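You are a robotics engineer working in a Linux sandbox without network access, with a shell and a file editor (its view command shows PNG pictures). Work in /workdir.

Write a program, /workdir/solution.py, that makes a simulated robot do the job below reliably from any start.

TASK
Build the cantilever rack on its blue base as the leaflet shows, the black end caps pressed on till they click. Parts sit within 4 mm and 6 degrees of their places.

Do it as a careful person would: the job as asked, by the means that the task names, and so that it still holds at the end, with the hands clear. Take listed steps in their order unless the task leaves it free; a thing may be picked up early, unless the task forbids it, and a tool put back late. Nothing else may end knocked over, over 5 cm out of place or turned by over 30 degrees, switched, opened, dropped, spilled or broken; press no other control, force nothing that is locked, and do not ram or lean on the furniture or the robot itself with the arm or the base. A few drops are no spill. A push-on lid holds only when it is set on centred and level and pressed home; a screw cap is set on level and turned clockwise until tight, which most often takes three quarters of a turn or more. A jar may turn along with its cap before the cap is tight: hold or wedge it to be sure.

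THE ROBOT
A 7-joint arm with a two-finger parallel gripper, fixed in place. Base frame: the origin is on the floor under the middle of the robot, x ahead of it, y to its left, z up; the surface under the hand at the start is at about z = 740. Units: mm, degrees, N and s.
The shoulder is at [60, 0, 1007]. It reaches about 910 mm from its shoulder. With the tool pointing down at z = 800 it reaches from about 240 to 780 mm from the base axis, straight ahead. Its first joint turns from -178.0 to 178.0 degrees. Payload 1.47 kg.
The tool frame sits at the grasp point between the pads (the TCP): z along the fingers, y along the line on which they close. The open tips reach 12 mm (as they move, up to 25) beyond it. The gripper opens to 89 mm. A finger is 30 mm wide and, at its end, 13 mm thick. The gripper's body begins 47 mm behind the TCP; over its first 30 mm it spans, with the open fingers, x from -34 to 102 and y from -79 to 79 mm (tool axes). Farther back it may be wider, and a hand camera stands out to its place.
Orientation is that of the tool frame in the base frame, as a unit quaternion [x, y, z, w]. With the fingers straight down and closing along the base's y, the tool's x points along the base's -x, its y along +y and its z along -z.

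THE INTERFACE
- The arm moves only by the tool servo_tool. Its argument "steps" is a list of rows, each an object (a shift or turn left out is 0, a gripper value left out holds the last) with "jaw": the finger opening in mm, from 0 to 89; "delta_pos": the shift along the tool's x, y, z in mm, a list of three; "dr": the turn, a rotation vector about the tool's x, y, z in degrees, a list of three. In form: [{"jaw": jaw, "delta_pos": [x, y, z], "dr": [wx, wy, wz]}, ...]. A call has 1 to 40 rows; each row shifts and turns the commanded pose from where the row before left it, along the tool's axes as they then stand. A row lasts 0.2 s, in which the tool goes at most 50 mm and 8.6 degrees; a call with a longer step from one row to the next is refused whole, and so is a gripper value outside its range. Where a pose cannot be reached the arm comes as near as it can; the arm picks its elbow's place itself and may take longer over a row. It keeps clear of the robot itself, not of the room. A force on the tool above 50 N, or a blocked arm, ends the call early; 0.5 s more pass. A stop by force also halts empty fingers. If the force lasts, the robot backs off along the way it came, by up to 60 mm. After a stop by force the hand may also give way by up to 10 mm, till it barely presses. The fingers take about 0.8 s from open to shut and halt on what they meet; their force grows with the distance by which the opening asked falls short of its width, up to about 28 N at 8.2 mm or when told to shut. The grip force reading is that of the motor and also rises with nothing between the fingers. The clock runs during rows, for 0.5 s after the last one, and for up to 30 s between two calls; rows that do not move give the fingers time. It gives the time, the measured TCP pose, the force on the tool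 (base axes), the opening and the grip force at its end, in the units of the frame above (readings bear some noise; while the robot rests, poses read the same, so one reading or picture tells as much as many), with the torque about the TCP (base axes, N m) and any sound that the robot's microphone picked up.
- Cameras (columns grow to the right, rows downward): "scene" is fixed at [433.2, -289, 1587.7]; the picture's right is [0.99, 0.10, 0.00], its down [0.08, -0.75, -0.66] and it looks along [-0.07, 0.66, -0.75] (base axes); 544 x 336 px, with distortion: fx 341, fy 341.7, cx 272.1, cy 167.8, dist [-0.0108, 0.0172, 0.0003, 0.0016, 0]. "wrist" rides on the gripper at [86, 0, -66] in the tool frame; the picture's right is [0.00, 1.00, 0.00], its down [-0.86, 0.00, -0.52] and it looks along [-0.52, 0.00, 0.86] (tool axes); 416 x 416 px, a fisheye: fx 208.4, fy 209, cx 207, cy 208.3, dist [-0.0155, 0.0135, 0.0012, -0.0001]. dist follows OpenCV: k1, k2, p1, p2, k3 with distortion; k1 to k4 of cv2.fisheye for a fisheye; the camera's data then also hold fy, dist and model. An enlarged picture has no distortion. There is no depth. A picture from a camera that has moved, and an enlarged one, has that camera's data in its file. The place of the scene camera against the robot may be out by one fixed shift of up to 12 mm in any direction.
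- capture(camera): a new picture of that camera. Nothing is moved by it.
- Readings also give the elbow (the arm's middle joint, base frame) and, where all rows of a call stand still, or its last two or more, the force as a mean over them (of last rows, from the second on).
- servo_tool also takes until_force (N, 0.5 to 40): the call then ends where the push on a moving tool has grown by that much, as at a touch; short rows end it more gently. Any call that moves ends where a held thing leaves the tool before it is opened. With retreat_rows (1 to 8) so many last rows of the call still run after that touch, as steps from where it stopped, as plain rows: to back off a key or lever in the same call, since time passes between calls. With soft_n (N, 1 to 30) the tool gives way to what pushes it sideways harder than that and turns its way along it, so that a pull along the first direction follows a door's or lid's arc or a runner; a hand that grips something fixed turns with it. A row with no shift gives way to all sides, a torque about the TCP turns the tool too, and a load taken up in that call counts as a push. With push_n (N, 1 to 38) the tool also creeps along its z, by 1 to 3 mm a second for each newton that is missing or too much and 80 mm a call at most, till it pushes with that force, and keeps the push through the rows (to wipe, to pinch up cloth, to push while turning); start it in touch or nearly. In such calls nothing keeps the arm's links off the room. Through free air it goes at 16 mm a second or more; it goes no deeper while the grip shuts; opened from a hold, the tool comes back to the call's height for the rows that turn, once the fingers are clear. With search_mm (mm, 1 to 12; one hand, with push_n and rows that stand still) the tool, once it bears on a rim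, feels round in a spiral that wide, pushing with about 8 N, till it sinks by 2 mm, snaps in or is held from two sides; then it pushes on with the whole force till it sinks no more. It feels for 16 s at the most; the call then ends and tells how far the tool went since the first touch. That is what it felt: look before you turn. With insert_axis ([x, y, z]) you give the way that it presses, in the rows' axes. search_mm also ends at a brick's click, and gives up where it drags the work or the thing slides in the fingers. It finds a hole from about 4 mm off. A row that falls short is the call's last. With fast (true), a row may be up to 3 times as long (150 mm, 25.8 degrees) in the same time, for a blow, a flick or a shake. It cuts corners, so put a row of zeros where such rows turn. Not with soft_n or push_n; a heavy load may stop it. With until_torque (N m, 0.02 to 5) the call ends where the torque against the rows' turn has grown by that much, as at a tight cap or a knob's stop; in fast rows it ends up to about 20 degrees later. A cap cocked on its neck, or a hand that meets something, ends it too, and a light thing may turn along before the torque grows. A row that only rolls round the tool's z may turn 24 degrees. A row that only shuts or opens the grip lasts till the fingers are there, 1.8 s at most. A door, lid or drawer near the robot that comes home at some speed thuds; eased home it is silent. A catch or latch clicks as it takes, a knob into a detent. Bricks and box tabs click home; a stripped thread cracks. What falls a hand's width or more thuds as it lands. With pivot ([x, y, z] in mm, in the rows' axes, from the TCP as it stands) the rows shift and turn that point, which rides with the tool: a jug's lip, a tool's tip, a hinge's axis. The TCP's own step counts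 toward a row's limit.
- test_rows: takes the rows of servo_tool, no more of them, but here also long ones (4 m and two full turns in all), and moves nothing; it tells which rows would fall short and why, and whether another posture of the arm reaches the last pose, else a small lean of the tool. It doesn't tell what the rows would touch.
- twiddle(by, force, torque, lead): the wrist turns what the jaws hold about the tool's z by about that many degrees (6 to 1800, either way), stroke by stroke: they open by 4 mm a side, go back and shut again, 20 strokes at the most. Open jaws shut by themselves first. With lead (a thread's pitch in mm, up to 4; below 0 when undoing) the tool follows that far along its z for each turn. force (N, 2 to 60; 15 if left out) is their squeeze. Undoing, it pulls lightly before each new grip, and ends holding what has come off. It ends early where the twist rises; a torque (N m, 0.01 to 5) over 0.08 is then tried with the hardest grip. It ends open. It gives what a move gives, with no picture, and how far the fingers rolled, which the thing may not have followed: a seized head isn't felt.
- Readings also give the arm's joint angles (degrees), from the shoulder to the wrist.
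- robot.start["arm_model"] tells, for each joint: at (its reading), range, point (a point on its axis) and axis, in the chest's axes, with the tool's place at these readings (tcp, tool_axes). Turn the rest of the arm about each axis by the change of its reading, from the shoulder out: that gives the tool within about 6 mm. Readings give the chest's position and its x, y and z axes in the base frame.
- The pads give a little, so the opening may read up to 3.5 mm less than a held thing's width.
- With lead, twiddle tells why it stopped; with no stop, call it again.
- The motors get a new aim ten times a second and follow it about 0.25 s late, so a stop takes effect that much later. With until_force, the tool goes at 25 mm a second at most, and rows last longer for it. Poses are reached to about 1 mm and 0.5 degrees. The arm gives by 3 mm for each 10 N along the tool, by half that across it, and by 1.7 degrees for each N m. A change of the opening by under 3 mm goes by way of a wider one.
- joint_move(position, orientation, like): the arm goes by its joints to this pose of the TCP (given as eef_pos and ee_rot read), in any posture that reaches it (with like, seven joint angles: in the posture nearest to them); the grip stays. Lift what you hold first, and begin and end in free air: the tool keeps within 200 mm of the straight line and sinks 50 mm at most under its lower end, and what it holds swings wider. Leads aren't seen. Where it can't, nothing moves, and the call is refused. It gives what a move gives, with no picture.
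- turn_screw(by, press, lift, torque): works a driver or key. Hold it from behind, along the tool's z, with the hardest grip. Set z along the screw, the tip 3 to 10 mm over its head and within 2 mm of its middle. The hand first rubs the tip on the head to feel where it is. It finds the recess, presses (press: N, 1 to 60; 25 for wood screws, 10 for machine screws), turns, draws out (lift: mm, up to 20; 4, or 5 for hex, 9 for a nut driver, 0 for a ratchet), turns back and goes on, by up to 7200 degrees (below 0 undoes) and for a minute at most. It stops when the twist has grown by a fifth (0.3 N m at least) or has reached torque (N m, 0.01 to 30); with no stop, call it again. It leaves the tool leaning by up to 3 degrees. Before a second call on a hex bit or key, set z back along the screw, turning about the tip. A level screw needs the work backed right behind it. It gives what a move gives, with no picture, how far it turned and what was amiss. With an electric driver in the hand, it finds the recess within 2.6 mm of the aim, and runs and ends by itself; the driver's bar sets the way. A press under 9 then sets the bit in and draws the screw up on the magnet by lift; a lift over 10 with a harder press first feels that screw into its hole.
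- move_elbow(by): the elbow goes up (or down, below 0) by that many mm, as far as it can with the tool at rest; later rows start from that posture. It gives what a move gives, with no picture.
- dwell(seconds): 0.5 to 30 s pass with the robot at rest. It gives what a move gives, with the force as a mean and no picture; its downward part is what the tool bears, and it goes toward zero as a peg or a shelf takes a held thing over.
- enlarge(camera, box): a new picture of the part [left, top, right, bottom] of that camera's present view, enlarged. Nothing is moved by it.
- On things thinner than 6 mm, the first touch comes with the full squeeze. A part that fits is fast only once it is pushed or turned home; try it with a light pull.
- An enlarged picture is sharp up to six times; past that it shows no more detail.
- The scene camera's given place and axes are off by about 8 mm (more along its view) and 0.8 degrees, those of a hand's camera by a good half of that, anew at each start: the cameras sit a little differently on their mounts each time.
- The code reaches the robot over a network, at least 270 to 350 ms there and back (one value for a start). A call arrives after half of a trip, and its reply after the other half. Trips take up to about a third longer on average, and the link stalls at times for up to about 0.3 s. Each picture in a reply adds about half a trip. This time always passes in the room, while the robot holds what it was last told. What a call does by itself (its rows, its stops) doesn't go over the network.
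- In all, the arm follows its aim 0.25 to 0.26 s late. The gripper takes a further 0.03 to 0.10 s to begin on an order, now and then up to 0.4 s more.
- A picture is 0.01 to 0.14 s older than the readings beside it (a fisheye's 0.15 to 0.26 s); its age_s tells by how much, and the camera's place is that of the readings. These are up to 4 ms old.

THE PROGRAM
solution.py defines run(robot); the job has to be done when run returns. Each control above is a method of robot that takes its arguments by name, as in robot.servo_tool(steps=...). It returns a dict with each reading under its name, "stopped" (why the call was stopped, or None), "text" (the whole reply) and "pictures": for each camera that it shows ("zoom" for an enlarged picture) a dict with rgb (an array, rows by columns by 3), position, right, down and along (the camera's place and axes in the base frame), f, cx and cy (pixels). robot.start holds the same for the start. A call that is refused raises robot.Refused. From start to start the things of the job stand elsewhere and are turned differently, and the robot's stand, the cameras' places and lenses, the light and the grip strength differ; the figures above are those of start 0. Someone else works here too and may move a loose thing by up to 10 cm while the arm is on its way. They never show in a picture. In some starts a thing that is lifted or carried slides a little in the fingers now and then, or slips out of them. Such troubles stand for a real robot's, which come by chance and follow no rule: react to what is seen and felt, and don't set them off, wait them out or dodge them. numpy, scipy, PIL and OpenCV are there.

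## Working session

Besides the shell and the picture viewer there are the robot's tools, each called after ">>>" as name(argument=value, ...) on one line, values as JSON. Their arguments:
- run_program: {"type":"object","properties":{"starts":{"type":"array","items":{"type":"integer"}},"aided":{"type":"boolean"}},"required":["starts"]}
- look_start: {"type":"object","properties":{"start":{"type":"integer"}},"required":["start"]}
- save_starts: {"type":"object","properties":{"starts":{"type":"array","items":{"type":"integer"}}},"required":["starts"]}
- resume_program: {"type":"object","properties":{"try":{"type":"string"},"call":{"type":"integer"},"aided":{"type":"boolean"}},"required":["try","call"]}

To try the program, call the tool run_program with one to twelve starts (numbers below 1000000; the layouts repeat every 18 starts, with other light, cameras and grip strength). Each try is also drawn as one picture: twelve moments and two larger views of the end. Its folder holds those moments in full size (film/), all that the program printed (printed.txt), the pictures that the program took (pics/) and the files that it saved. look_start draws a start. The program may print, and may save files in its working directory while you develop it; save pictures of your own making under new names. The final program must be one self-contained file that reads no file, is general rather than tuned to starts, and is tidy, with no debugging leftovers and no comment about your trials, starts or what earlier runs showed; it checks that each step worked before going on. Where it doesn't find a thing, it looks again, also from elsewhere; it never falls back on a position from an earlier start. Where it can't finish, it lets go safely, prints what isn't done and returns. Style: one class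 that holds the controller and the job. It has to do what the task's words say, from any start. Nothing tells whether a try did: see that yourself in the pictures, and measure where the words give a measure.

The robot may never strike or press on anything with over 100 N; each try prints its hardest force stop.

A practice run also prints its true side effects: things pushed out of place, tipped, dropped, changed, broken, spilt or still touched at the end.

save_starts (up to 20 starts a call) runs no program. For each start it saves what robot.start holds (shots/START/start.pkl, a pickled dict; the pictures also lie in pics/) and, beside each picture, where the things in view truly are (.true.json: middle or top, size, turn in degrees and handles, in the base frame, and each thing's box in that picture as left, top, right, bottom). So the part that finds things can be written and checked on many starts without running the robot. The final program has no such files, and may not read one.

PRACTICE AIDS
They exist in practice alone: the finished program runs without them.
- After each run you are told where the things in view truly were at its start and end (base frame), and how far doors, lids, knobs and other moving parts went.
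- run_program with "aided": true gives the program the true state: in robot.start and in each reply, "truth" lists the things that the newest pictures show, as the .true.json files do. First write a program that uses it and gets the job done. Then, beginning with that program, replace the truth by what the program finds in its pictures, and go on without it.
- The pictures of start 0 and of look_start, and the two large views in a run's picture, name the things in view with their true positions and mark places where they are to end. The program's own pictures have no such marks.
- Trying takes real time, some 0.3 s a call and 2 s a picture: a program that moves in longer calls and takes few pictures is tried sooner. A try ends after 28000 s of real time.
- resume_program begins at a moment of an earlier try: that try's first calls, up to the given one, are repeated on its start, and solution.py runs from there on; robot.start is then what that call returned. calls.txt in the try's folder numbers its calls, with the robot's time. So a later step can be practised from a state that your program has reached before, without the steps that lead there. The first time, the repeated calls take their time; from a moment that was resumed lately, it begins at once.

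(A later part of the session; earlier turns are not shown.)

```bash
cd /workdir/dev; cat src/j_act.py
```

```text
    # ------------------------------------------------------------ measuring

    @staticmethod
    def outline_of(thing, margin):
        """Points round a thing that a picture of it has to take in."""
        return (moved(thing.pose, SHAPES[thing.kind].edge[::5])[:, None] + margin * CORNERS).reshape(-1, 3)

    def confirm(self, thing, views):
        """Fit a loose part anew to these close views, and tell whether each of them shows it there."""
        kind = thing.kind
        sights = self.sights(views, kind, thing.pose, thing)
        labels = self.unclaimed(views, SHAPES[kind].colours[0], thing)
        pose = self.appraise(kind, thing.pose, sights, labels, (6, 4), thing).pose
        if any(misfit(slot, pose) < 15 for slot in self.open_slots() if slot.kind == kind):
            best = self.appraise(kind, pose, sights, labels, (4, 3, 2), thing)
        else:
            best = self.best_variant(kind, pose, sights, labels, thing)
        pose = best.pose
        standing = kind in ('upright', 'pin') and abs(pose[2, 2]) > 0.995
        lying = kind == 'pin' and abs(pose[2, 2]) < 0.1 and abs(pose[2, 3] - TABLE_Z - 7) < 3.5
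        if standing or lying:
            axis = unit(pose[:3, 2] * (UP if standing else 1 - UP))
            place = shift(*pose[:2, 3], pose[2, 3] if standing else TABLE_Z + 7)
            pose = place @ turn(*np.degrees(np.cross(pose[:3, 2], axis))) @ frame(pose[:3, :3])
            holds = firmness((3, 3, 3 if standing else 0.1, 0.01, 0.01, 5), inverse(pose) @ place)
            pose = self.fit(kind, pose, sights, (3, 2, 1.5), holds)[0]
        if kind == 'pin':
            pose = pose @ turn(z=-difference(thing.pose, pose)[5])
        area, right, _ = self.coverage(kind, pose, sights, labels).T
        LOG('confirm', kind, difference(thing.pose, pose), round(best.share, 2), right / (area + 1), TRUTH(kind, pose))
        again = any(np.linalg.norm(spot - pose[:3, 3]) < 8 for spot in self.rejected)
        strict = 0.6 if again else 1
        plain = kind == 'cap' or (kind == 'pin' and (right > 0.85 * area).all())
        pale = (right < 0.55 * strict * area - 20).sum()
        if best.share < (0.15 if plain else 0.45) * strict or pale > (again and best.share > 0.5 and len(area) > 1):
            self.rejected.append(thing.pose[:3, 3])
            return False
        thing.pose = pose
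        return True

    def refine_near(self, spot, views, *without):
        """Correct the poses of what lies close to a spot, where these views show it well."""
        self.follow_holders(views, spot, 70)
        for thing in self.loose_near(shift(*spot)[None], 55, *without):
            sights = self.sights(views, thing.kind, thing.pose, thing)
            pose, share = self.fit(thing.kind, thing.pose, sights, (4, 3, 2), firmness((1, 1, 1, 1, 1, 1)))
            if share > 0.6 and len(sights) > 1:
                thing.pose = pose

    def grip_evidence(self, view):
        """The maps by which a picture of the held part is judged, and lines of sight to its patch in that picture."""
        form, eye = SHAPES[self.held.kind], view.tool @ self.mount
        colour, boxes = form.colours[0], self.scenery(self.held)[0]
        votes = np.float32(VOTES[colour])
        votes[[OTHER, WOOD, BLACK]] = -0.2, -0.2, 1 if colour == BLACK else -0.1
        votes = votes[view.label]
        votes[outline_mask(view, eye, view.hand[:-2], 0) & (view.label == BLACK)] = 0 if colour == BLACK else -0.3
        points = moved(view.tool @ self.firm_grip, form.inside)
        before = ray_hits(eye[:3, 3], points, boxes) < np.linalg.norm(points - eye[:3, 3], axis=1)[:, None] - 25
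        in_sight = ~outline_mask(view, eye, np.concatenate([view.hand[-2:], boxes[before.any(0)]]), 2)
        painted = (view.label == colour) & ~outline_mask(view, eye, boxes[self.scenery(self.held)[1] == colour], 3)
        patches = cv2.connectedComponents(cv2.dilate(np.uint8(painted), np.ones((5, 5))))[1]
        own = np.isin(patches, patches[outline_mask(view, eye, view.tool @ self.firm_grip @ form.boxes[:1], 0)])
        pixels = np.argwhere(painted & own & in_sight & (colour != BLACK))[:, ::-1]
        pixels = self.random.permutation(pixels)[:150]
        rays = np.c_[(pixels - view.centre) / view.f, np.ones(len(pixels))]
        return [*edge_maps(view), votes, np.float32(in_sight)], rays

    def measure_grip(self, beside=np.zeros((0, 3))):
        """Picture the held part and fit how it sits between the pads; gives the view, and whether it has slid."""
        kind, form = self.held.kind, SHAPES[self.held.kind]
        view = self.photograph(np.vstack([self.outline_of(self.held, 14), beside]))
        maps, rays = self.grip_evidence(view)

        def climb(slides, stages, price, fill=0.0):
            for spread, count, tolerance in stages:
                children = np.repeat(slides, count, axis=0)
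                slides = np.vstack([np.zeros(4), slides, self.random.normal(children, spread)])
                poses = inverse(self.mount) @ slid(self.firm_grip, slides)
                merits = grip_merits(form, view, poses, maps, tolerance)
                merits -= price * np.linalg.norm(slides * (1, 3, 1, 0.7), axis=1)
                if fill:
                    shares = explained(form, poses, rays)
                    merits += fill * (shares - shares[0])
                slides = slides[np.argsort(-merits)[:20]]
            return slides[0], merits.max()

        def refine(slide, merit):
            firm = slid(self.firm_grip, slide[None])[0]
            holds = firmness((0.4, 0.3, 0.4, 0.3, 0.3, 0.3), inverse(firm) @ PINCH)
            sights = self.sights([view], kind, view.tool @ firm, self.held)
            pose, share = self.fit(kind, view.tool @ firm, sights, (2, 1.5), holds)
            grip = inverse(view.tool) @ pose
            return Record(firm=firm, grip=grip, size=np.linalg.norm(slide), merit=merit, share=share, slide=slide,
                          filled=explained(form, (inverse(self.mount) @ grip)[None], rays)[0])

        starts = np.outer((-35, -12, 0, 12, 35), (0, 0, 0, 1))
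        finish = [((1.5, 0.2, 1.5, 1.5), 30, 0.9), ((0.7, 0.2, 0.7, 0.7), 30, 0.3), ((0.4, 0.2, 0.4, 0.4), 20, 0.3)]
        best = still = refine(np.zeros(4), climb(np.zeros((1, 4)), [((0.6, 0.3, 0.6, 0.4), 100, 0.3)], 0.03)[1])
        near = refine(*climb(starts, [((6, 0, 6, 9), 420, 1.8)] + finish, 0.008))
        if near.merit > max(still.merit + 0.13, 0.38) and near.size > 2.5:
            enough = max(still.share + 0.1, 0.4 if near.merit > still.merit + 0.3 else 0.55)
            if near.merit > max(still.merit + 0.28, 0.7):
                enough = 0.3
            if (near.size > 5 and near.share > enough) or (kind != 'upright' and near.share >= SHOWN[kind]):
                best = near
        if best.share < SHOWN[kind] or (kind != 'cap' and (near.merit < 0.42 or best.filled < 0.85 < len(rays) / 100)):
            trials = [climb(starts, [((spread, 0, spread, 9), 1200, 1.8), ((4, 0, 4, 4), 60, 1.8)] + finish, 0.003, 0.6)
                      for spread in (12, 22)]
            far = refine(*max(trials, key=lambda trial: trial[1]))
            LOG('shares', 'far', far.slide.round(1), '%.2f %.2f cov %.2f>%.2f' % (far.merit, far.share, best.filled, far.filled))
            better = far.filled > best.filled + 0.1 or far.share > best.share + 0.1
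            if better and far.merit > best.merit + 0.17 and far.share > 0.4 and far.size > 5:
                best = far
        self.firm_grip, self.grip = best.firm, best.grip if best.share > 0.45 else best.firm
        borne_out = best.merit > 0.6 or (near.merit > 0.5 and (best is near or near.size < 4))
        self.held.unsure = self.held.askew or (best.share < SHOWN[kind] and not borne_out)
        self.carry_along()
        LOG('grip', kind, 'SLID' * (best is not still), near.slide if best is still else best.slide, '%.2f %.2f %.2f' % (still.merit, near.merit, best.share), TRUTH(kind, self.held.pose, view.tool))
        return view, best is not still

    def move_in_rack(self, thing, pose):
        """Give a part of the rack a new pose, and move along all that it bears."""
        slots = [slot for step in self.steps[1:] for slot in step if slot.part and slot.part is not thing]
        offsets = [inverse(seat_of(slot)) @ slot.part.pose for slot in slots]
        thing.pose = pose
        for slot, offset in zip(slots, offsets):
            slot.part.pose = seat_of(slot) @ offset

    def measure_in_rack(self, thing, views):
        """Correct the pose of a part of the rack, and tell whether it is seen about where it was."""
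        sights = self.sights(views, thing.kind, thing.pose, thing)
        pose, share = self.fit(thing.kind, thing.pose, sights, (4, 3, 2, 1.5), rack_play(thing.kind))
        LOG('bearer', thing.kind, difference(thing.pose, pose), round(share, 2), TRUTH(thing.kind, pose))
        if share > 0.4:
            self.move_in_rack(thing, pose)
        return share > 0.4

    # ------------------------------------------------------------ handling

    def opening(self, tool, width, *without):
        """The widest of a few openings at which the fingers have room at this pose."""
        gaps = np.minimum(width + np.array([24, 16, PLAY]), WIDE_OPEN)
        room = clearance(tool @ np.array([fingers(gap) for gap in gaps]), self.obstacles(*without), 5)
        return gaps[np.argmax(room >= min(room[-1], 4))]

    def trim(self, tool, point):
        """Bring the hand to this pose more closely than one move does, above all this point of its frame."""
        for left in (3, 2, 1, 0):
            error = (tool - self.tool)[:3] @ np.r_[point, 1]
            twist = difference(self.tool, tool)[3:]
            if (np.linalg.norm(error) < 1.2 - 0.15 * left and np.abs(twist).max() < 0.7 - 0.12 * left) or not left:
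                break
            self.glide(shift(*0.75 * error) @ self.tool @ shift(*point) @ turn(*0.75 * twist) @ shift(*-point))
        LOG('trim', 3 - left, error, twist)

    def take(self, move):
        """Look at the part from two sides and pick it up; or only note where it is, if it isn't as it was."""
        site, thing = move.site, move.site.thing
        before, tool = thing.pose, site.pose @ move.grasp
        thing.tries += 0.25
        self.set_jaw(self.opening(tool, move.width + site.askew, thing) if move.width > 0 else 0)
        views = self.look(before[:3, 3], SHAPES[thing.kind].reach + 20, [Record(tool=standoff(tool))],
                          distances=(230, 300, 380), leans=(28, 40), near=move.joints)
        if self.is_gone(thing, views, 1):
            return self.forget(thing)
        self.go(standoff(tool), move.joints)
        views.append(self.photograph(self.outline_of(thing, 15)))
        if not self.confirm(thing, views):
            return self.forget(thing)
        change = difference(before, thing.pose)
        site.pose = thing.pose @ inverse(before) @ site.pose
        tool = site.pose @ move.grasp
        self.refine_near(tool[:3, 3], views, thing)
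        cramped = np.isinf(self.access([site], move.grasp[None], np.array([move.width]))[0][0])
        if np.linalg.norm(change[:3]) > 5 or np.linalg.norm(change[3:]) > 8 or (cramped and thing.tries % 1 < 0.5):
            return None
        return self.grasp(thing, tool, move) if move.width > 0 else self.push(thing, tool, site)

    def push(self, thing, tool, site):
        """Set the shut fingertips behind a part or on it, and move it along the table."""
        stroke = site.way[1]
        self.pushes += 1
        if not self.glide(tool @ shift(z=-40), tool, until_force=6)['stopped']:
            if site.dragged and self.glide(shift(z=-14) @ tool, pace=2, until_force=3)['stopped']:
                self.glide(shift(z=-1.5) @ self.tool)
                LOG('pressed', (self.tool - tool)[:3, 3], self.reading['force'])
            self.glide(shift(*stroke) @ self.tool, pace=5, until_force=8 + 8 * site.dragged)
            LOG('pushed', (self.tool - tool)[:3, 3], self.reading['force'], self.reading['stopped'])
        thing.pose = shift(*(self.tool - tool)[:2, 3]) @ thing.pose
        back = 8 * UP if site.dragged else -3 * unit(stroke)
        self.glide(shift(*back) @ self.tool, shift(*back + 60 * UP) @ self.tool, pace=15)
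        self.forget(thing)

    def shove(self, move):
        """Set the shut fingertips against the base, shove the rack along the table and find it anew."""
        base, tool = self.steps[0][0].part, move.tool
        self.shoves += 1
        self.set_jaw(0)
        self.go(standoff(tool), move.joints)
        if not self.glide(tool @ shift(z=-40), tool, until_force=6)['stopped']:
            self.glide(shift(*move.stroke) @ tool, pace=3, until_force=20)
            LOG('shoved', (self.tool - tool)[:3, 3], self.reading['force'])
            self.move_in_rack(base, shift(*0.6 * (self.tool - tool)[:2, 3]) @ base.pose)
            self.glide(tool, pace=10)
        self.glide(tool @ shift(z=-40), standoff(tool), pace=20)
        self.inspect([])

    def grasp(self, thing, tool, move):
        """Go in to a part, shut the fingers on it and lift it."""
        thing.tries += 1
        self.failed[thing.kind].append(inverse(thing.pose) @ tool)
        self.doubt_near(np.r_[thing.pose @ SHAPES[thing.kind].boxes, tool @ fingers(move.width + PLAY)], 3, thing)
        try:
            self.glide(tool @ shift(z=-40), tool, until_force=8)
            if np.linalg.norm(difference(self.tool, tool)[:3]) > 5:
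                self.doubts.append(self.tool[:3, 3].copy())
                raise Stuck(f'the fingers met something on their way to the {thing.kind}')
            self.trim(tool, np.zeros(3))
            miss = difference(self.tool, tool)
            gap = self.set_jaw(0)['finger_gap']
            LOG('took', miss, gap, self.reading['gripper_force'])
            if gap < 3:
                self.rejected.append(thing.pose[:3, 3])
                self.forget(thing)
            if gap < 3 or not (move.site.anyhow or -3.5 < gap - move.width < 2 + move.site.askew):
                raise Stuck(f'the fingers shut at {gap:.0f} mm on the {thing.kind}')
            thing.askew = move.site.anyhow or gap > move.width + 2.5
            self.held, self.width = thing, gap if thing.askew else move.width
            self.grip = self.firm_grip = shift(miss[0], 0, miss[2]) @ turn(y=miss[4]) @ inverse(move.grasp)
            if self.glide(shift(*move.site.way[1]) @ self.tool, until_force=16)['stopped']:
                self.glide(tool, until_force=8)
                raise Stuck(f'the {thing.kind} is caught')
        except Stuck:
            self.let_go(move.width + move.site.askew, thing)
            raise
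        thing.tries = 0
        self.glide(shift(*move.site.way[1]) @ self.tool, until_force=16)
        for _ in range(4):
            has_slid = self.measure_grip()[1]
            sunk = TABLE_Z + 70 - moved(thing.pose, SHAPES[thing.kind].corners)[:, 2].min()
            if not has_slid or thing.kind != 'upright' or sunk < 20:
                break
            self.glide(shift(z=sunk) @ self.tool, until_force=16)

    def let_go(self, width, thing):
        """Open the fingers, unless they are empty, and draw the hand back."""
        self.held = None
        if self.reading['finger_gap'] > 3:
            self.set_jaw(self.opening(self.tool, width, thing))
        self.glide(self.tool @ shift(z=-40), standoff(self.tool), pace=20)

    def set_down(self, move):
        """Stand or lay the held part on the table."""
        thing, pose = self.held, move.site.pose
        self.go(shift(z=60) @ pose @ inverse(self.grip), move.joints)
        if self.measure_grip()[1]:
            return
        tool = pose @ inverse(self.grip)
        if not self.glide(shift(z=25) @ tool, pace=20, until_force=10)['stopped']:
            self.glide(shift(z=-5 - 25 * thing.unsure) @ tool, pace=3, until_force=3)
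        LOG('down', difference(pose, thing.pose), self.reading['force'])
        if thing.pose[2, 3] > pose[2, 3] + 12 and not thing.unsure and len(self.uneven) < 4:
            self.uneven.append(pose @ SHAPES[thing.kind].boxes)
            self.foreseen = []
            self.glide(shift(z=60) @ tool, pace=20)
            raise Stuck(f'the {thing.kind} met something above the table')
        thing.pose, thing.tries, thing.stays = shift(*(thing.pose - pose)[:2, 3]) @ pose, 0, True
        self.errands = [errand for errand in self.errands if errand is not thing]
        self.let_go(self.width, thing)
        if move.site.cost >= DROP or thing.unsure:
            self.forget(thing)

    def put_away(self):
        """Set the held part down in a way in which it rests well, or else as it is held; if need be, right here."""
        thing = self.held
        for count in (5, 15):
            sites = self.stations(thing.kind, count) + self.drops(thing, count)
            move = self.plan_ahead(thing.kind, [], sites) or self.plan(thing.kind, [], [], sites)
            if move:
                return self.set_down(move)
        self.glide(shift(z=TABLE_Z - self.tool[2, 3]) @ self.tool, pace=5, until_force=3)
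        self.let_go(self.width, thing)
        return self.forget(thing)

    def empty_hand(self):
        for _ in range(5):
            if self.held:
                self.put_away()

    def fit_in(self, move):
        """Feed the held part into its place, or draw it back if it doesn't go home."""
        thing, slot = self.held, move.site.slot
        kind, same = thing.kind, inverse(seat_of(slot)) @ move.site.pose
        bearers = [bearer.part for bearer, _ in slot.seats]
        slot.misses += 1
        self.go(shift(*move.site.way[0]) @ move.site.pose @ inverse(self.grip), move.joints)
        view, has_slid = self.measure_grip(moved(move.site.pose, SHAPES[kind].corners))
        if has_slid or thing.unsure:
            slot.misses -= 1
            return
        seen = [self.measure_in_rack(bearer, [view]) for bearer in bearers]
        if not any(seen) and slot.misses % 2 != (kind == 'cap'):
            self.inspect(bearers)
            return
        seat = seat_of(slot) @ same
        tools = [shift(*offset) @ seat @ inverse(self.grip) for offset in way_in(kind, seat)]
        self.check(self.glide(*tools[:2], pace=12))
        self.trim(tools[1], moved(self.grip @ inverse(same), np.array([TIPS[kind]]))[0])
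        if not self.feed(seat):
            thing.tries += 1
            self.glide(tools[1], pace=6, until_force=20)
            self.glide(*tools[1::-1], pace=12)
            self.measure_grip()
            self.inspect(bearers)
            raise Stuck(f'the {kind} did not go home')
        thing.slot, slot.part, thing.pose, slot.misses = slot, thing, seat @ inverse(same), 0
        self.failed[kind].clear()
        self.let_go(self.width, thing)
        if 'pop' in self.heard.split('snap')[-1]:
            self.unseat(thing)
        elif not self.is_seated(thing, [self.photograph(self.outline_of(thing, 20))]):
            self.examine(thing)

    def feed(self, seat):
        """Push the held part from the mouth of its place to its seat, feeling for the way where it catches.

        Arms and ties feel with less force, as their hooks lever them round between the pads.
        """
        kind, down = self.held.kind, -seat[:3, 2]
        axis = (down @ self.tool[:3, :3]).tolist()

        def short():
            return moved(inverse(seat) @ self.held.pose - np.eye(4), SHAPES[kind].corners)[:, 2].max()

        self.heard = ''
        slack = 4.5 if kind == 'upright' else 2
        for force in (7, 12, 18):
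            reply = self.glide(shift(*down * (short() + 11)) @ self.tool, pace=4, until_force=force)
            LOG('in', difference(seat, self.held.pose), self.reading['force'], str(reply['stopped'])[:18], self.heard)
            before = short()
            if before > slack and reply['stopped'] and 'snap' not in self.heard:
                at_mouth = before > DEPTHS[kind] - 6
                push = 12 if kind not in ('arm', 'tie') else 4 if at_mouth else 7
                self.call('servo_tool', steps=[{}] * 3, push_n=push, search_mm=4 if at_mouth else 2, insert_axis=axis)
                LOG('felt', difference(seat, self.held.pose), self.reading['force'], str(self.reading['stopped'])[:70], self.heard)
            if kind == 'cap' and 'snap' in self.heard:
                return True
            if not reply['stopped'] or short() < -7:
                return False
            if kind != 'cap' and short() < slack:
                return True
            if short() > max(before - 3, 4.5):
                return kind == 'upright' and short() < 20
        return kind != 'cap' and short() < 3.5
```

```bash
cd /workdir/dev; cat src/h_move.py; sed -n 90,152p src/i_plan.py
```

```text
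    # ------------------------------------------------------------ moving

    def call(self, control, **arguments):
        reply = getattr(self.robot, control)(**arguments)
        self.resting = control in ('dwell', 'enlarge')
        self.heard += str(reply.get('heard', ''))
        if 'eef_pos' in reply:
            self.reading = reply
            self.tool = frame(Rotation.from_quat(reply['ee_rot']).as_matrix(), reply['eef_pos'] - self.bias)
            self.carry_along()
            if self.held and (reply['finger_gap'] < 3 or 'left the tool' in str(reply['stopped'])):
                lost, self.held = self.held, None
                self.forget(lost)
                raise Stuck(f'the {lost.kind} slipped out of the fingers')
        return reply

    def forget(self, thing):
        """Strike a thing from what is known, and note its spot for another look."""
        self.things.remove(thing)
        self.doubts.append(thing.pose[:3, 3].copy())
        if thing.slot:
            thing.slot.part = None

    def loose_near(self, boxes, reach, *without):
        return [thing for thing in self.loose() if thing not in without
                and clearance((thing.pose @ SHAPES[thing.kind].boxes)[None], boxes, reach)[0] < reach]

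    def doubt_near(self, boxes, reach, *without):
        """Note the loose parts within reach of these boxes for another look, since they may be disturbed."""
        self.doubts += [thing.pose[:3, 3].copy() for thing in self.loose_near(boxes, reach, *without)]

    def carry_along(self):
        if self.held:
            self.held.pose = self.tool @ self.grip

    @property
    def joints(self):
        return np.array(self.reading['joint angles'], float)

    def obstacles(self, *without):
        """The boxes of all that stands on the table and around it, but these things and what is held."""
        boxes = [self.scenery(self.held, *without)[0], [POLE, COLUMN], self.reserved]
        return np.concatenate(boxes + [leaflet.pose @ LEAFLET_BACK for leaflet in self.all_of('leaflet')])

    def solids(self, *without):
        """The obstacles, and the table itself."""
        return np.concatenate([self.obstacles(*without), [GROUND]])

    def free_space(self, joints, enough):
        """How near the arm, the hand and what it holds come to anything in each posture."""
        body = np.concatenate([HAND, fingers(self.reading['finger_gap'])]
                              + ([self.grip @ SHAPES[self.held.kind].boxes] if self.held else []))
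        return np.minimum(clearance(tool_poses(joints)[:, None] @ body, self.solids(), enough),
                          self.arm_space(joints, enough))

    def arm_space(self, joints, enough):
        solids = self.solids()
        return clearance(link_boxes(joints), solids[(solids != COLUMN).any((1, 2))], enough)

    def is_free(self, start, end):
        """Whether the way between two postures, straight in the joints, keeps well clear of everything."""
        share = np.linspace(0, 1, int(np.abs(end - start).max() / 2.5) + 3)
        joints = start + share[:, None] * (end - start)
        space = self.free_space(joints, 30)
        places = tool_poses(joints)[:, :3, 3]
        need = [min(space[k] - 1, 16) + 0.1 * np.linalg.norm(places - places[k], axis=1) for k in (0, -1)]
        return (space >= np.minimum(np.minimum(*need), 25)).all()

    def is_blocked(self, tools):
        """Whether the hand is plainly in the way of the table or of something tall at each of these poses."""
        boxes = self.obstacles()
        tall = boxes[(moved(boxes, CORNERS)[..., 2].max(1) > TABLE_Z + 150) & (halves(boxes).max(1) > 30)]
        blocked = tools[:, 2, 3] < TABLE_Z + 20
        for back, reach in ((0, 22), (110, 50)):
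            blocked |= box_distance(tools[:, :3, 3] - back * tools[:, :3, 2], tall).min(1) < reach
        return blocked

    def hazard(self, tools):
        """Roughly the chance that the held part would end on the floor or out of reach if it fell at each pose."""
        places = (tools @ self.grip)[:, :3, 3]
        margin = np.minimum(self.inset(places), 840 - radius(places))
        scatter = 15 + (0.8 if self.held.kind in SYMMETRIES else 0.5) * np.abs(places[:, 2] - TABLE_Z)
        return np.exp(np.minimum(-margin / scatter, 0.7)) / 2

    def waypoints(self, ends, low):
        """Postures scattered round two postures, above them and between them, and some with the arm drawn in."""
        near = ends[0] + np.r_[np.zeros(36), np.ones(36), self.random.random(60)][:, None] * (ends[1] - ends[0])
        offsets = self.random.uniform((-200, -150, 0), (240, 150, 400), (len(near), 3))
        offsets *= self.random.uniform(0.2, 1, (len(near), 1))
        heights = tool_poses(ends)[:, 2, 3]
        levels = np.r_[np.repeat(heights, 36), np.full(60, heights.min())]
        if low:
            near = np.vstack([near, near[72:], np.repeat(ends[[heights.argmax()]], 150, axis=0)])
            offsets = np.vstack([offsets, self.random.uniform((-220, -220, 0), (220, 220, 30), (210, 3))])
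            levels = np.r_[levels, heights.min() + np.ptp(heights) * np.repeat([0, 0.5, 0.8, 1], (120, 30, 30, 30))]
        poses = tool_poses(near)
        for pose, offset, level in zip(poses, offsets, levels):
            pose[:3, 3] = np.r_[pose[:2, 3], level] + turn(z=azimuth(pose[:3, 3]))[:3, :3] @ offset
        guess = near.copy()
        guess[::2, 2] *= self.random.random(len(near) // 2)
        over, reached = solve_joints(poses, guess, 7)
        tucked = ends[0] + self.random.integers(0, 3, (16, 7)) / 2 * (ends[1] - ends[0])
        tucked[:, 1:4:2] = self.random.uniform((-30, 60), (15, 120), (16, 2))
        jittered = self.random.normal(np.repeat(ends, 16, axis=0), 9)
        nodes = np.vstack([over[reached & (np.abs(over - near).max(1) < 90)], tucked, jittered])
        return nodes[np.isfinite(awkwardness(nodes))]

    def leg_costs(self, starts, ends, care):
        """What it costs to go straight between these postures: for the joints' travel, and for the held part's risk."""
        cost = np.linalg.norm((ends - starts) * (1, 1, 1, 1, 0.4, 0.4, 0.2), axis=1)
        stages = [tool_poses(starts + share * (ends - starts)) for share in (1 / 6, 1 / 2, 5 / 6)]
        if care:
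            length = 1.5 * np.linalg.norm(np.diff(stages, axis=0)[..., :3, 3], axis=2).sum(0)
            cost += care * (length + cost) * sum(self.hazard(tools) for tools in stages)
        return np.where(np.any([self.is_blocked(tools) for tools in stages], axis=0), np.inf, cost + 40)

    def route(self, goal, direct, effort):
        """A short free way from here to the posture goal; at first, with a part in the hand, a low one."""
        ends = np.array([self.joints, goal])
        if direct and not self.held and self.is_free(*ends):
            return [goal]
        care = 3 * bool(self.held) * (effort == 1)
        nodes = np.vstack([self.waypoints(ends, care > 0) for _ in range(effort)])
        space = self.free_space(nodes, 60)
        nodes, cramp = np.vstack([ends, nodes[space > 26][:450]]), np.r_[0, 0, 60 - space[space > 26][:450]]
        first, second = np.triu_indices(len(nodes), 1)
        length = np.zeros((len(nodes),) * 2)
        length[first, second] = self.leg_costs(nodes[first], nodes[second], care)
        length += length.T + cramp + cramp[:, None]
        if not direct:
            length[0, 1] = length[1, 0] = np.inf
        free = set()
        for attempt in range(400):
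            distance, previous = dijkstra(length, indices=0, return_predecessors=True)
            if np.isinf(distance[1]):
                break
            way = [1]
            while way[0]:
                way.insert(0, previous[way[0]])
            for i, j in sorted(set(zip(way, way[1:])) - free, key=min):
                if not self.is_free(nodes[i], nodes[j]):
                    length[i, j] = length[j, i] = np.inf
                    for k in {i, j} - {0, 1}:
                        length[k] += 6 + distance[1] * attempt / 5000
                    break
                free.add((i, j))
            else:
                return list(nodes[way[1:]])
        return []

    def swing_to(self, goal):
        """Move the joints straight to this posture, in legs that keep near the straight line."""
        start = self.joints
        span = np.abs(goal - start).max()
        places = tool_poses(start + np.linspace(0, 1, 9)[:, None] * (goal - start))[:, :3, 3]
        bulge = np.linalg.norm(places - np.linspace(places[0], places[-1], 9), axis=1).max()
        if bulge < 110 and places[:, 2].min() > places[[0, -1], 2].min() - 25 and span < 170:
            pose = tool_poses(goal[None])[0]
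            try:
                return span < 0.3 or self.check(self.call(
                    'joint_move', position=pose[:3, 3].tolist(), like=goal.tolist(),
                    orientation=Rotation.from_matrix(pose[:3, :3]).as_quat().tolist()))
            except self.robot.Refused:
                if span < 30:
                    raise
        self.swing_to((start + goal) / 2)
        return self.swing_to(goal)

    def check(self, reply):
        """A move that was to be free and was stopped has met something that isn't known."""
        if reply['stopped']:
            self.doubts.append(self.tool[:3, 3].copy())
            raise Stuck(f"a move was stopped: {reply['stopped']}")

    def travel(self, goal):
        """Go to this posture by a free way."""
        direct = True
        for effort in (1, 1, 2, 3):
            try:
                for joints in self.route(goal, direct, effort):
                    self.swing_to(joints)
                    if (joints == goal).all():
                        return
            except self.robot.Refused:
                direct = False
        raise Stuck('there is no free way')

    def go(self, tool, like):
        """Bring the tool to this pose by a free way, in a posture like the given one."""
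        joints, reached = solve_joints(tool[None], like[None])
        try:
            if not reached[0]:
                raise Stuck('a pose is out of reach')
            self.travel(joints[0])
        except Stuck:
            self.barred.append(like)
            raise

    def glide(self, *poses, pace=40.0, **options):
        """Move the tool through these poses on straight lines, at pace mm a row, then let it come to rest."""
        rows, last = [], self.tool
        for pose in poses:
            step = difference(last, pose)
            count = int(max(np.linalg.norm(step[:3]) / pace, np.linalg.norm(step[3:]) / 7)) + 1
            for aim in [stepped(last, step * (k + 1) / count) for k in range(count)]:
                row = difference(last, aim).round(1)
                rows.append({'delta_pos': row[:3].tolist(), 'dr': row[3:].tolist()})
                last = stepped(last, row)
        rows.append({})
        for first in range(0, len(rows), 40):
            reply = self.call('servo_tool', steps=rows[first:first + 40], **options)
            if reply['stopped']:
                break
        return reply

    def set_jaw(self, gap):
        return self.call('servo_tool', steps=[{'jaw': float(gap)}])

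    # ------------------------------------------------------------ looking

    def photograph(self, points, least=26):
        """An enlarged picture of these points from where the hand is."""
        if not self.resting:
            self.call('dwell', seconds=0.5)
        lens = self.robot.start['pictures']['wrist']
        shown = np.isinf(ray_hits(self.mount[:3, 3], moved(inverse(self.tool), points), HAND[:3])).all(1)
        local = moved(inverse(self.tool @ self.mount), points[shown] if shown.any() else points)
        angle = np.arctan2(np.hypot(*local[:, :2].T), local[:, 2])
        pixels = unit(local[:, :2]) * angle[:, None] * lens['f'] + (lens['cx'], lens['cy'])
        half = np.clip(np.ptp(pixels, axis=0).max() / 2, least, 0.68 * lens['f'])
        middle = np.clip((pixels.min(0) + pixels.max(0)) / 2, half, np.array(lens['rgb'].shape[1::-1]) - half)
        reply = self.call('enlarge', camera='wrist', box=np.r_[middle - half, middle + half].astype(int).tolist())
        view = self.make_view(reply['pictures']['zoom'], self.reading['finger_gap'])
        self.bias += 0.3 * (self.tool - view.tool)[:3, 3]
        self.tool = view.tool
        self.carry_along()
        return view

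    def look(self, centre, reach, earlier=(), distances=(300, 380, 460), leans=(12, 24, 36), rolls=(0,), near=None):
        """Picture a disc from a free place, and from another side than the earlier views do."""
        poses, slants = [], []
        for distance, lean, heading, roll in product(distances, leans, range(0, 360, 30), rolls):
            back = (turn(z=heading) @ turn(y=lean))[:3, 2]
            place = centre + distance * back
            outward = turn(z=azimuth(place) + roll)[:3, 0]
            side = unit(np.cross(outward, back))
            axes = np.array([np.cross(back, side), side, -back]).T
            poses.append(frame(axes, place) @ turn(y=min(20, 2500 / reach + 3)) @ shift(*-CAMERA[:3, 3]))
            slants.append(np.r_[back, distance])
        slants = np.array(slants)
        joints, cost = postures(np.array(poses), self.heading)
        cost += slants[:, 3] / 150 + np.abs(joints - (self.joints if near is None else near)).max(1) / 90
        cost += 2 * (slants[:, 2] > np.cos(np.radians(min(leans) + 1)))
        for view in earlier:
            parallax = np.degrees(np.arccos(slants[:, :3] @ unit((view.tool @ CAMERA)[:3, 3] - centre) * 0.9999))
            cost += (np.maximum(45 - parallax, 0) / 18) ** 2
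        tall = self.scenery(self.held)[0]
        tall = tall[box_distance(centre[None], tall)[0] > 25]
        if len(tall):
            hits = ray_hits(centre, centre + slants[:, :3], tall @ np.diag([1.2, 1.2, 1.2, 1]))
            cost += 5 * (hits.min(1) < slants[:, 3])
        good = np.flatnonzero(np.isfinite(cost))
        good = good[self.free_space(joints[good], 30) >= 30]
        for k in good[np.argsort(cost[good])][:4]:
            try:
                self.travel(joints[k])
            except Stuck:
                continue
            return [self.photograph(centre + reach * np.r_[np.eye(3)[:2], -np.eye(3)[:2]] @ unit(poses[k][:3, :3].T))]
        return []

    def look_round(self, centre, reach, sides, **options):
        views = []
        for _ in range(sides):
            views += self.look(centre, reach, views, **options)
        return views
        return [site for site in sites if clearance((site.pose @ form.boxes)[None], solid, 8)[0] > 7]

    def drops(self, thing, count=5):
        """Sites at which a part can be let go just as it is turned now, on the table or a little above it."""
        return [self.site(shift(z=z) @ site.pose, site.cost + DROP + z / 2)
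                for site in self.stations(thing.kind, count, [(frame(thing.pose[:3, :3]), 0)]) for z in (0, 6, 14)]

    def access(self, sites, grasps, widths):
        """What it costs to have the hand at each site with its grasp and width, and the arm's posture there."""
        tools = np.array([site.pose for site in sites]) @ grasps
        gaps = np.minimum(widths + PLAY + [site.askew for site in sites], WIDE_OPEN)
        sizes, which = np.unique(np.c_[gaps, gaps - widths], axis=0, return_inverse=True)
        hands = np.array([fingers(gap, stroke) for gap, stroke in sizes])[which]
        cost, joints = np.zeros(len(sites)), np.zeros((len(sites), 7))
        ways = np.array([site.way for site in sites])
        back = standoff(tools)[:, :3, 3] - tools[:, :3, 3]
        inward = -40 * tools[:, :3, 2]
        path = displaced(tools, np.stack([ways[:, 2], ways[:, 1] / 2, ways[:, 1], ways[:, :2].mean(1), ways[:, 0],
                                          inward / 2, inward, back], axis=1))
        in_hand = (grasps == inverse(self.grip)).all((1, 2)) if self.held else np.zeros(len(sites), bool)
        for thing in dict.fromkeys(site.thing for site in sites):
            solid = self.solids(thing)
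            todo = np.flatnonzero([site.thing is thing for site in sites])
            for stages, (body, least, enough) in product((slice(1), slice(1, None)), ((hands, 1.2, 4), (HAND, 2, 16))):
                bodies = path[todo, stages, None] @ (HAND if body is HAND else body[todo, None])
                gap = clearance(bodies.reshape(len(todo), np.prod(bodies.shape[1:3]), 4, 4), solid, enough)
                gap = np.minimum(gap + 1.5 * (body is HAND) * in_hand[todo], enough)
                cost[todo] += np.where(gap > least, enough / 7 * ((enough - gap) / (enough - least)) ** 2, np.inf)
                todo = todo[gap > least]
            todo = todo[[sites[k].askew > 0 for k in todo]]
            if len(todo):
                bodies = tools[todo, None] @ np.array([np.r_[fingers(gap), HAND] for gap in gaps[todo]])
                cost[todo[clearance(bodies, thing.pose @ SHAPES[thing.kind].boxes, 2) < 1.5]] = np.inf
        todo = np.flatnonzero(np.isfinite(cost))
        joints[todo], price = postures(tools[todo], self.heading)
        cost[todo] += price / 2 + sum(6 * (np.abs(joints[todo] - like).max(1, initial=0) < 12) for like in self.barred)
        for stage in (0, 4, 7):
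            todo = np.flatnonzero(np.isfinite(cost))
            there, reached = solve_joints(path[todo, stage], joints[todo], 5)
            reached &= (np.abs(there - joints[todo]).max(1, initial=0) < 50) & (self.arm_space(there, 15) > 12)
            cost[todo] += np.where(reached, awkwardness(there) / 6, np.inf)
        return cost, joints

    @staticmethod
    def basic_costs(sites, grasps, widths, quality, touches, strains):
        """What each site costs with each grasp before any obstacle but the table is heeded."""
        poses = np.array([site.pose for site in sites])
        sizes, which = np.unique(widths, return_inverse=True)
        tips = np.array([fingers(width + PLAY)[:2] for width in sizes])[which]
        ends = np.concatenate([grasps[:, None] @ tips, grasps[:, None] @ HAND[1:5]], axis=1)
        corners = moved(ends, CORNERS).reshape(-1, 3).astype(np.float32)
        ups, up = np.unique(poses[:, 2, :3].round(4), axis=0, return_inverse=True)
        lowest = np.array([(corners @ row).reshape(len(grasps), -1).min(1) for row in ups])[up] + poses[:, 2, 3:]
        slant = np.degrees(np.arccos(np.clip(-poses[:, 2, :3] @ grasps[:, :3, 2].T, -1, 1)))
        cost = np.array([site.cost for site in sites])[:, None] + quality + (slant / 60) ** 2
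        cost += (np.maximum(np.abs(poses[:, 2, :3] @ strains.T) - 16, 0) / 3) ** 2
        for row, site in zip(cost, sites):
            if site.askew:
                row[np.linalg.norm(moved(site.pose - site.thing.pose, touches), axis=1) > 7] = np.inf
                row[np.abs(grasps[:, :3, 1] @ SPINES[site.thing.kind][0][:3, 2]) > 0.5] = np.inf
        return np.where((lowest > TABLE_Z + 1.2) & (slant < 97), cost, np.inf)

    def plan(self, kind, sources, stations, goals):
```

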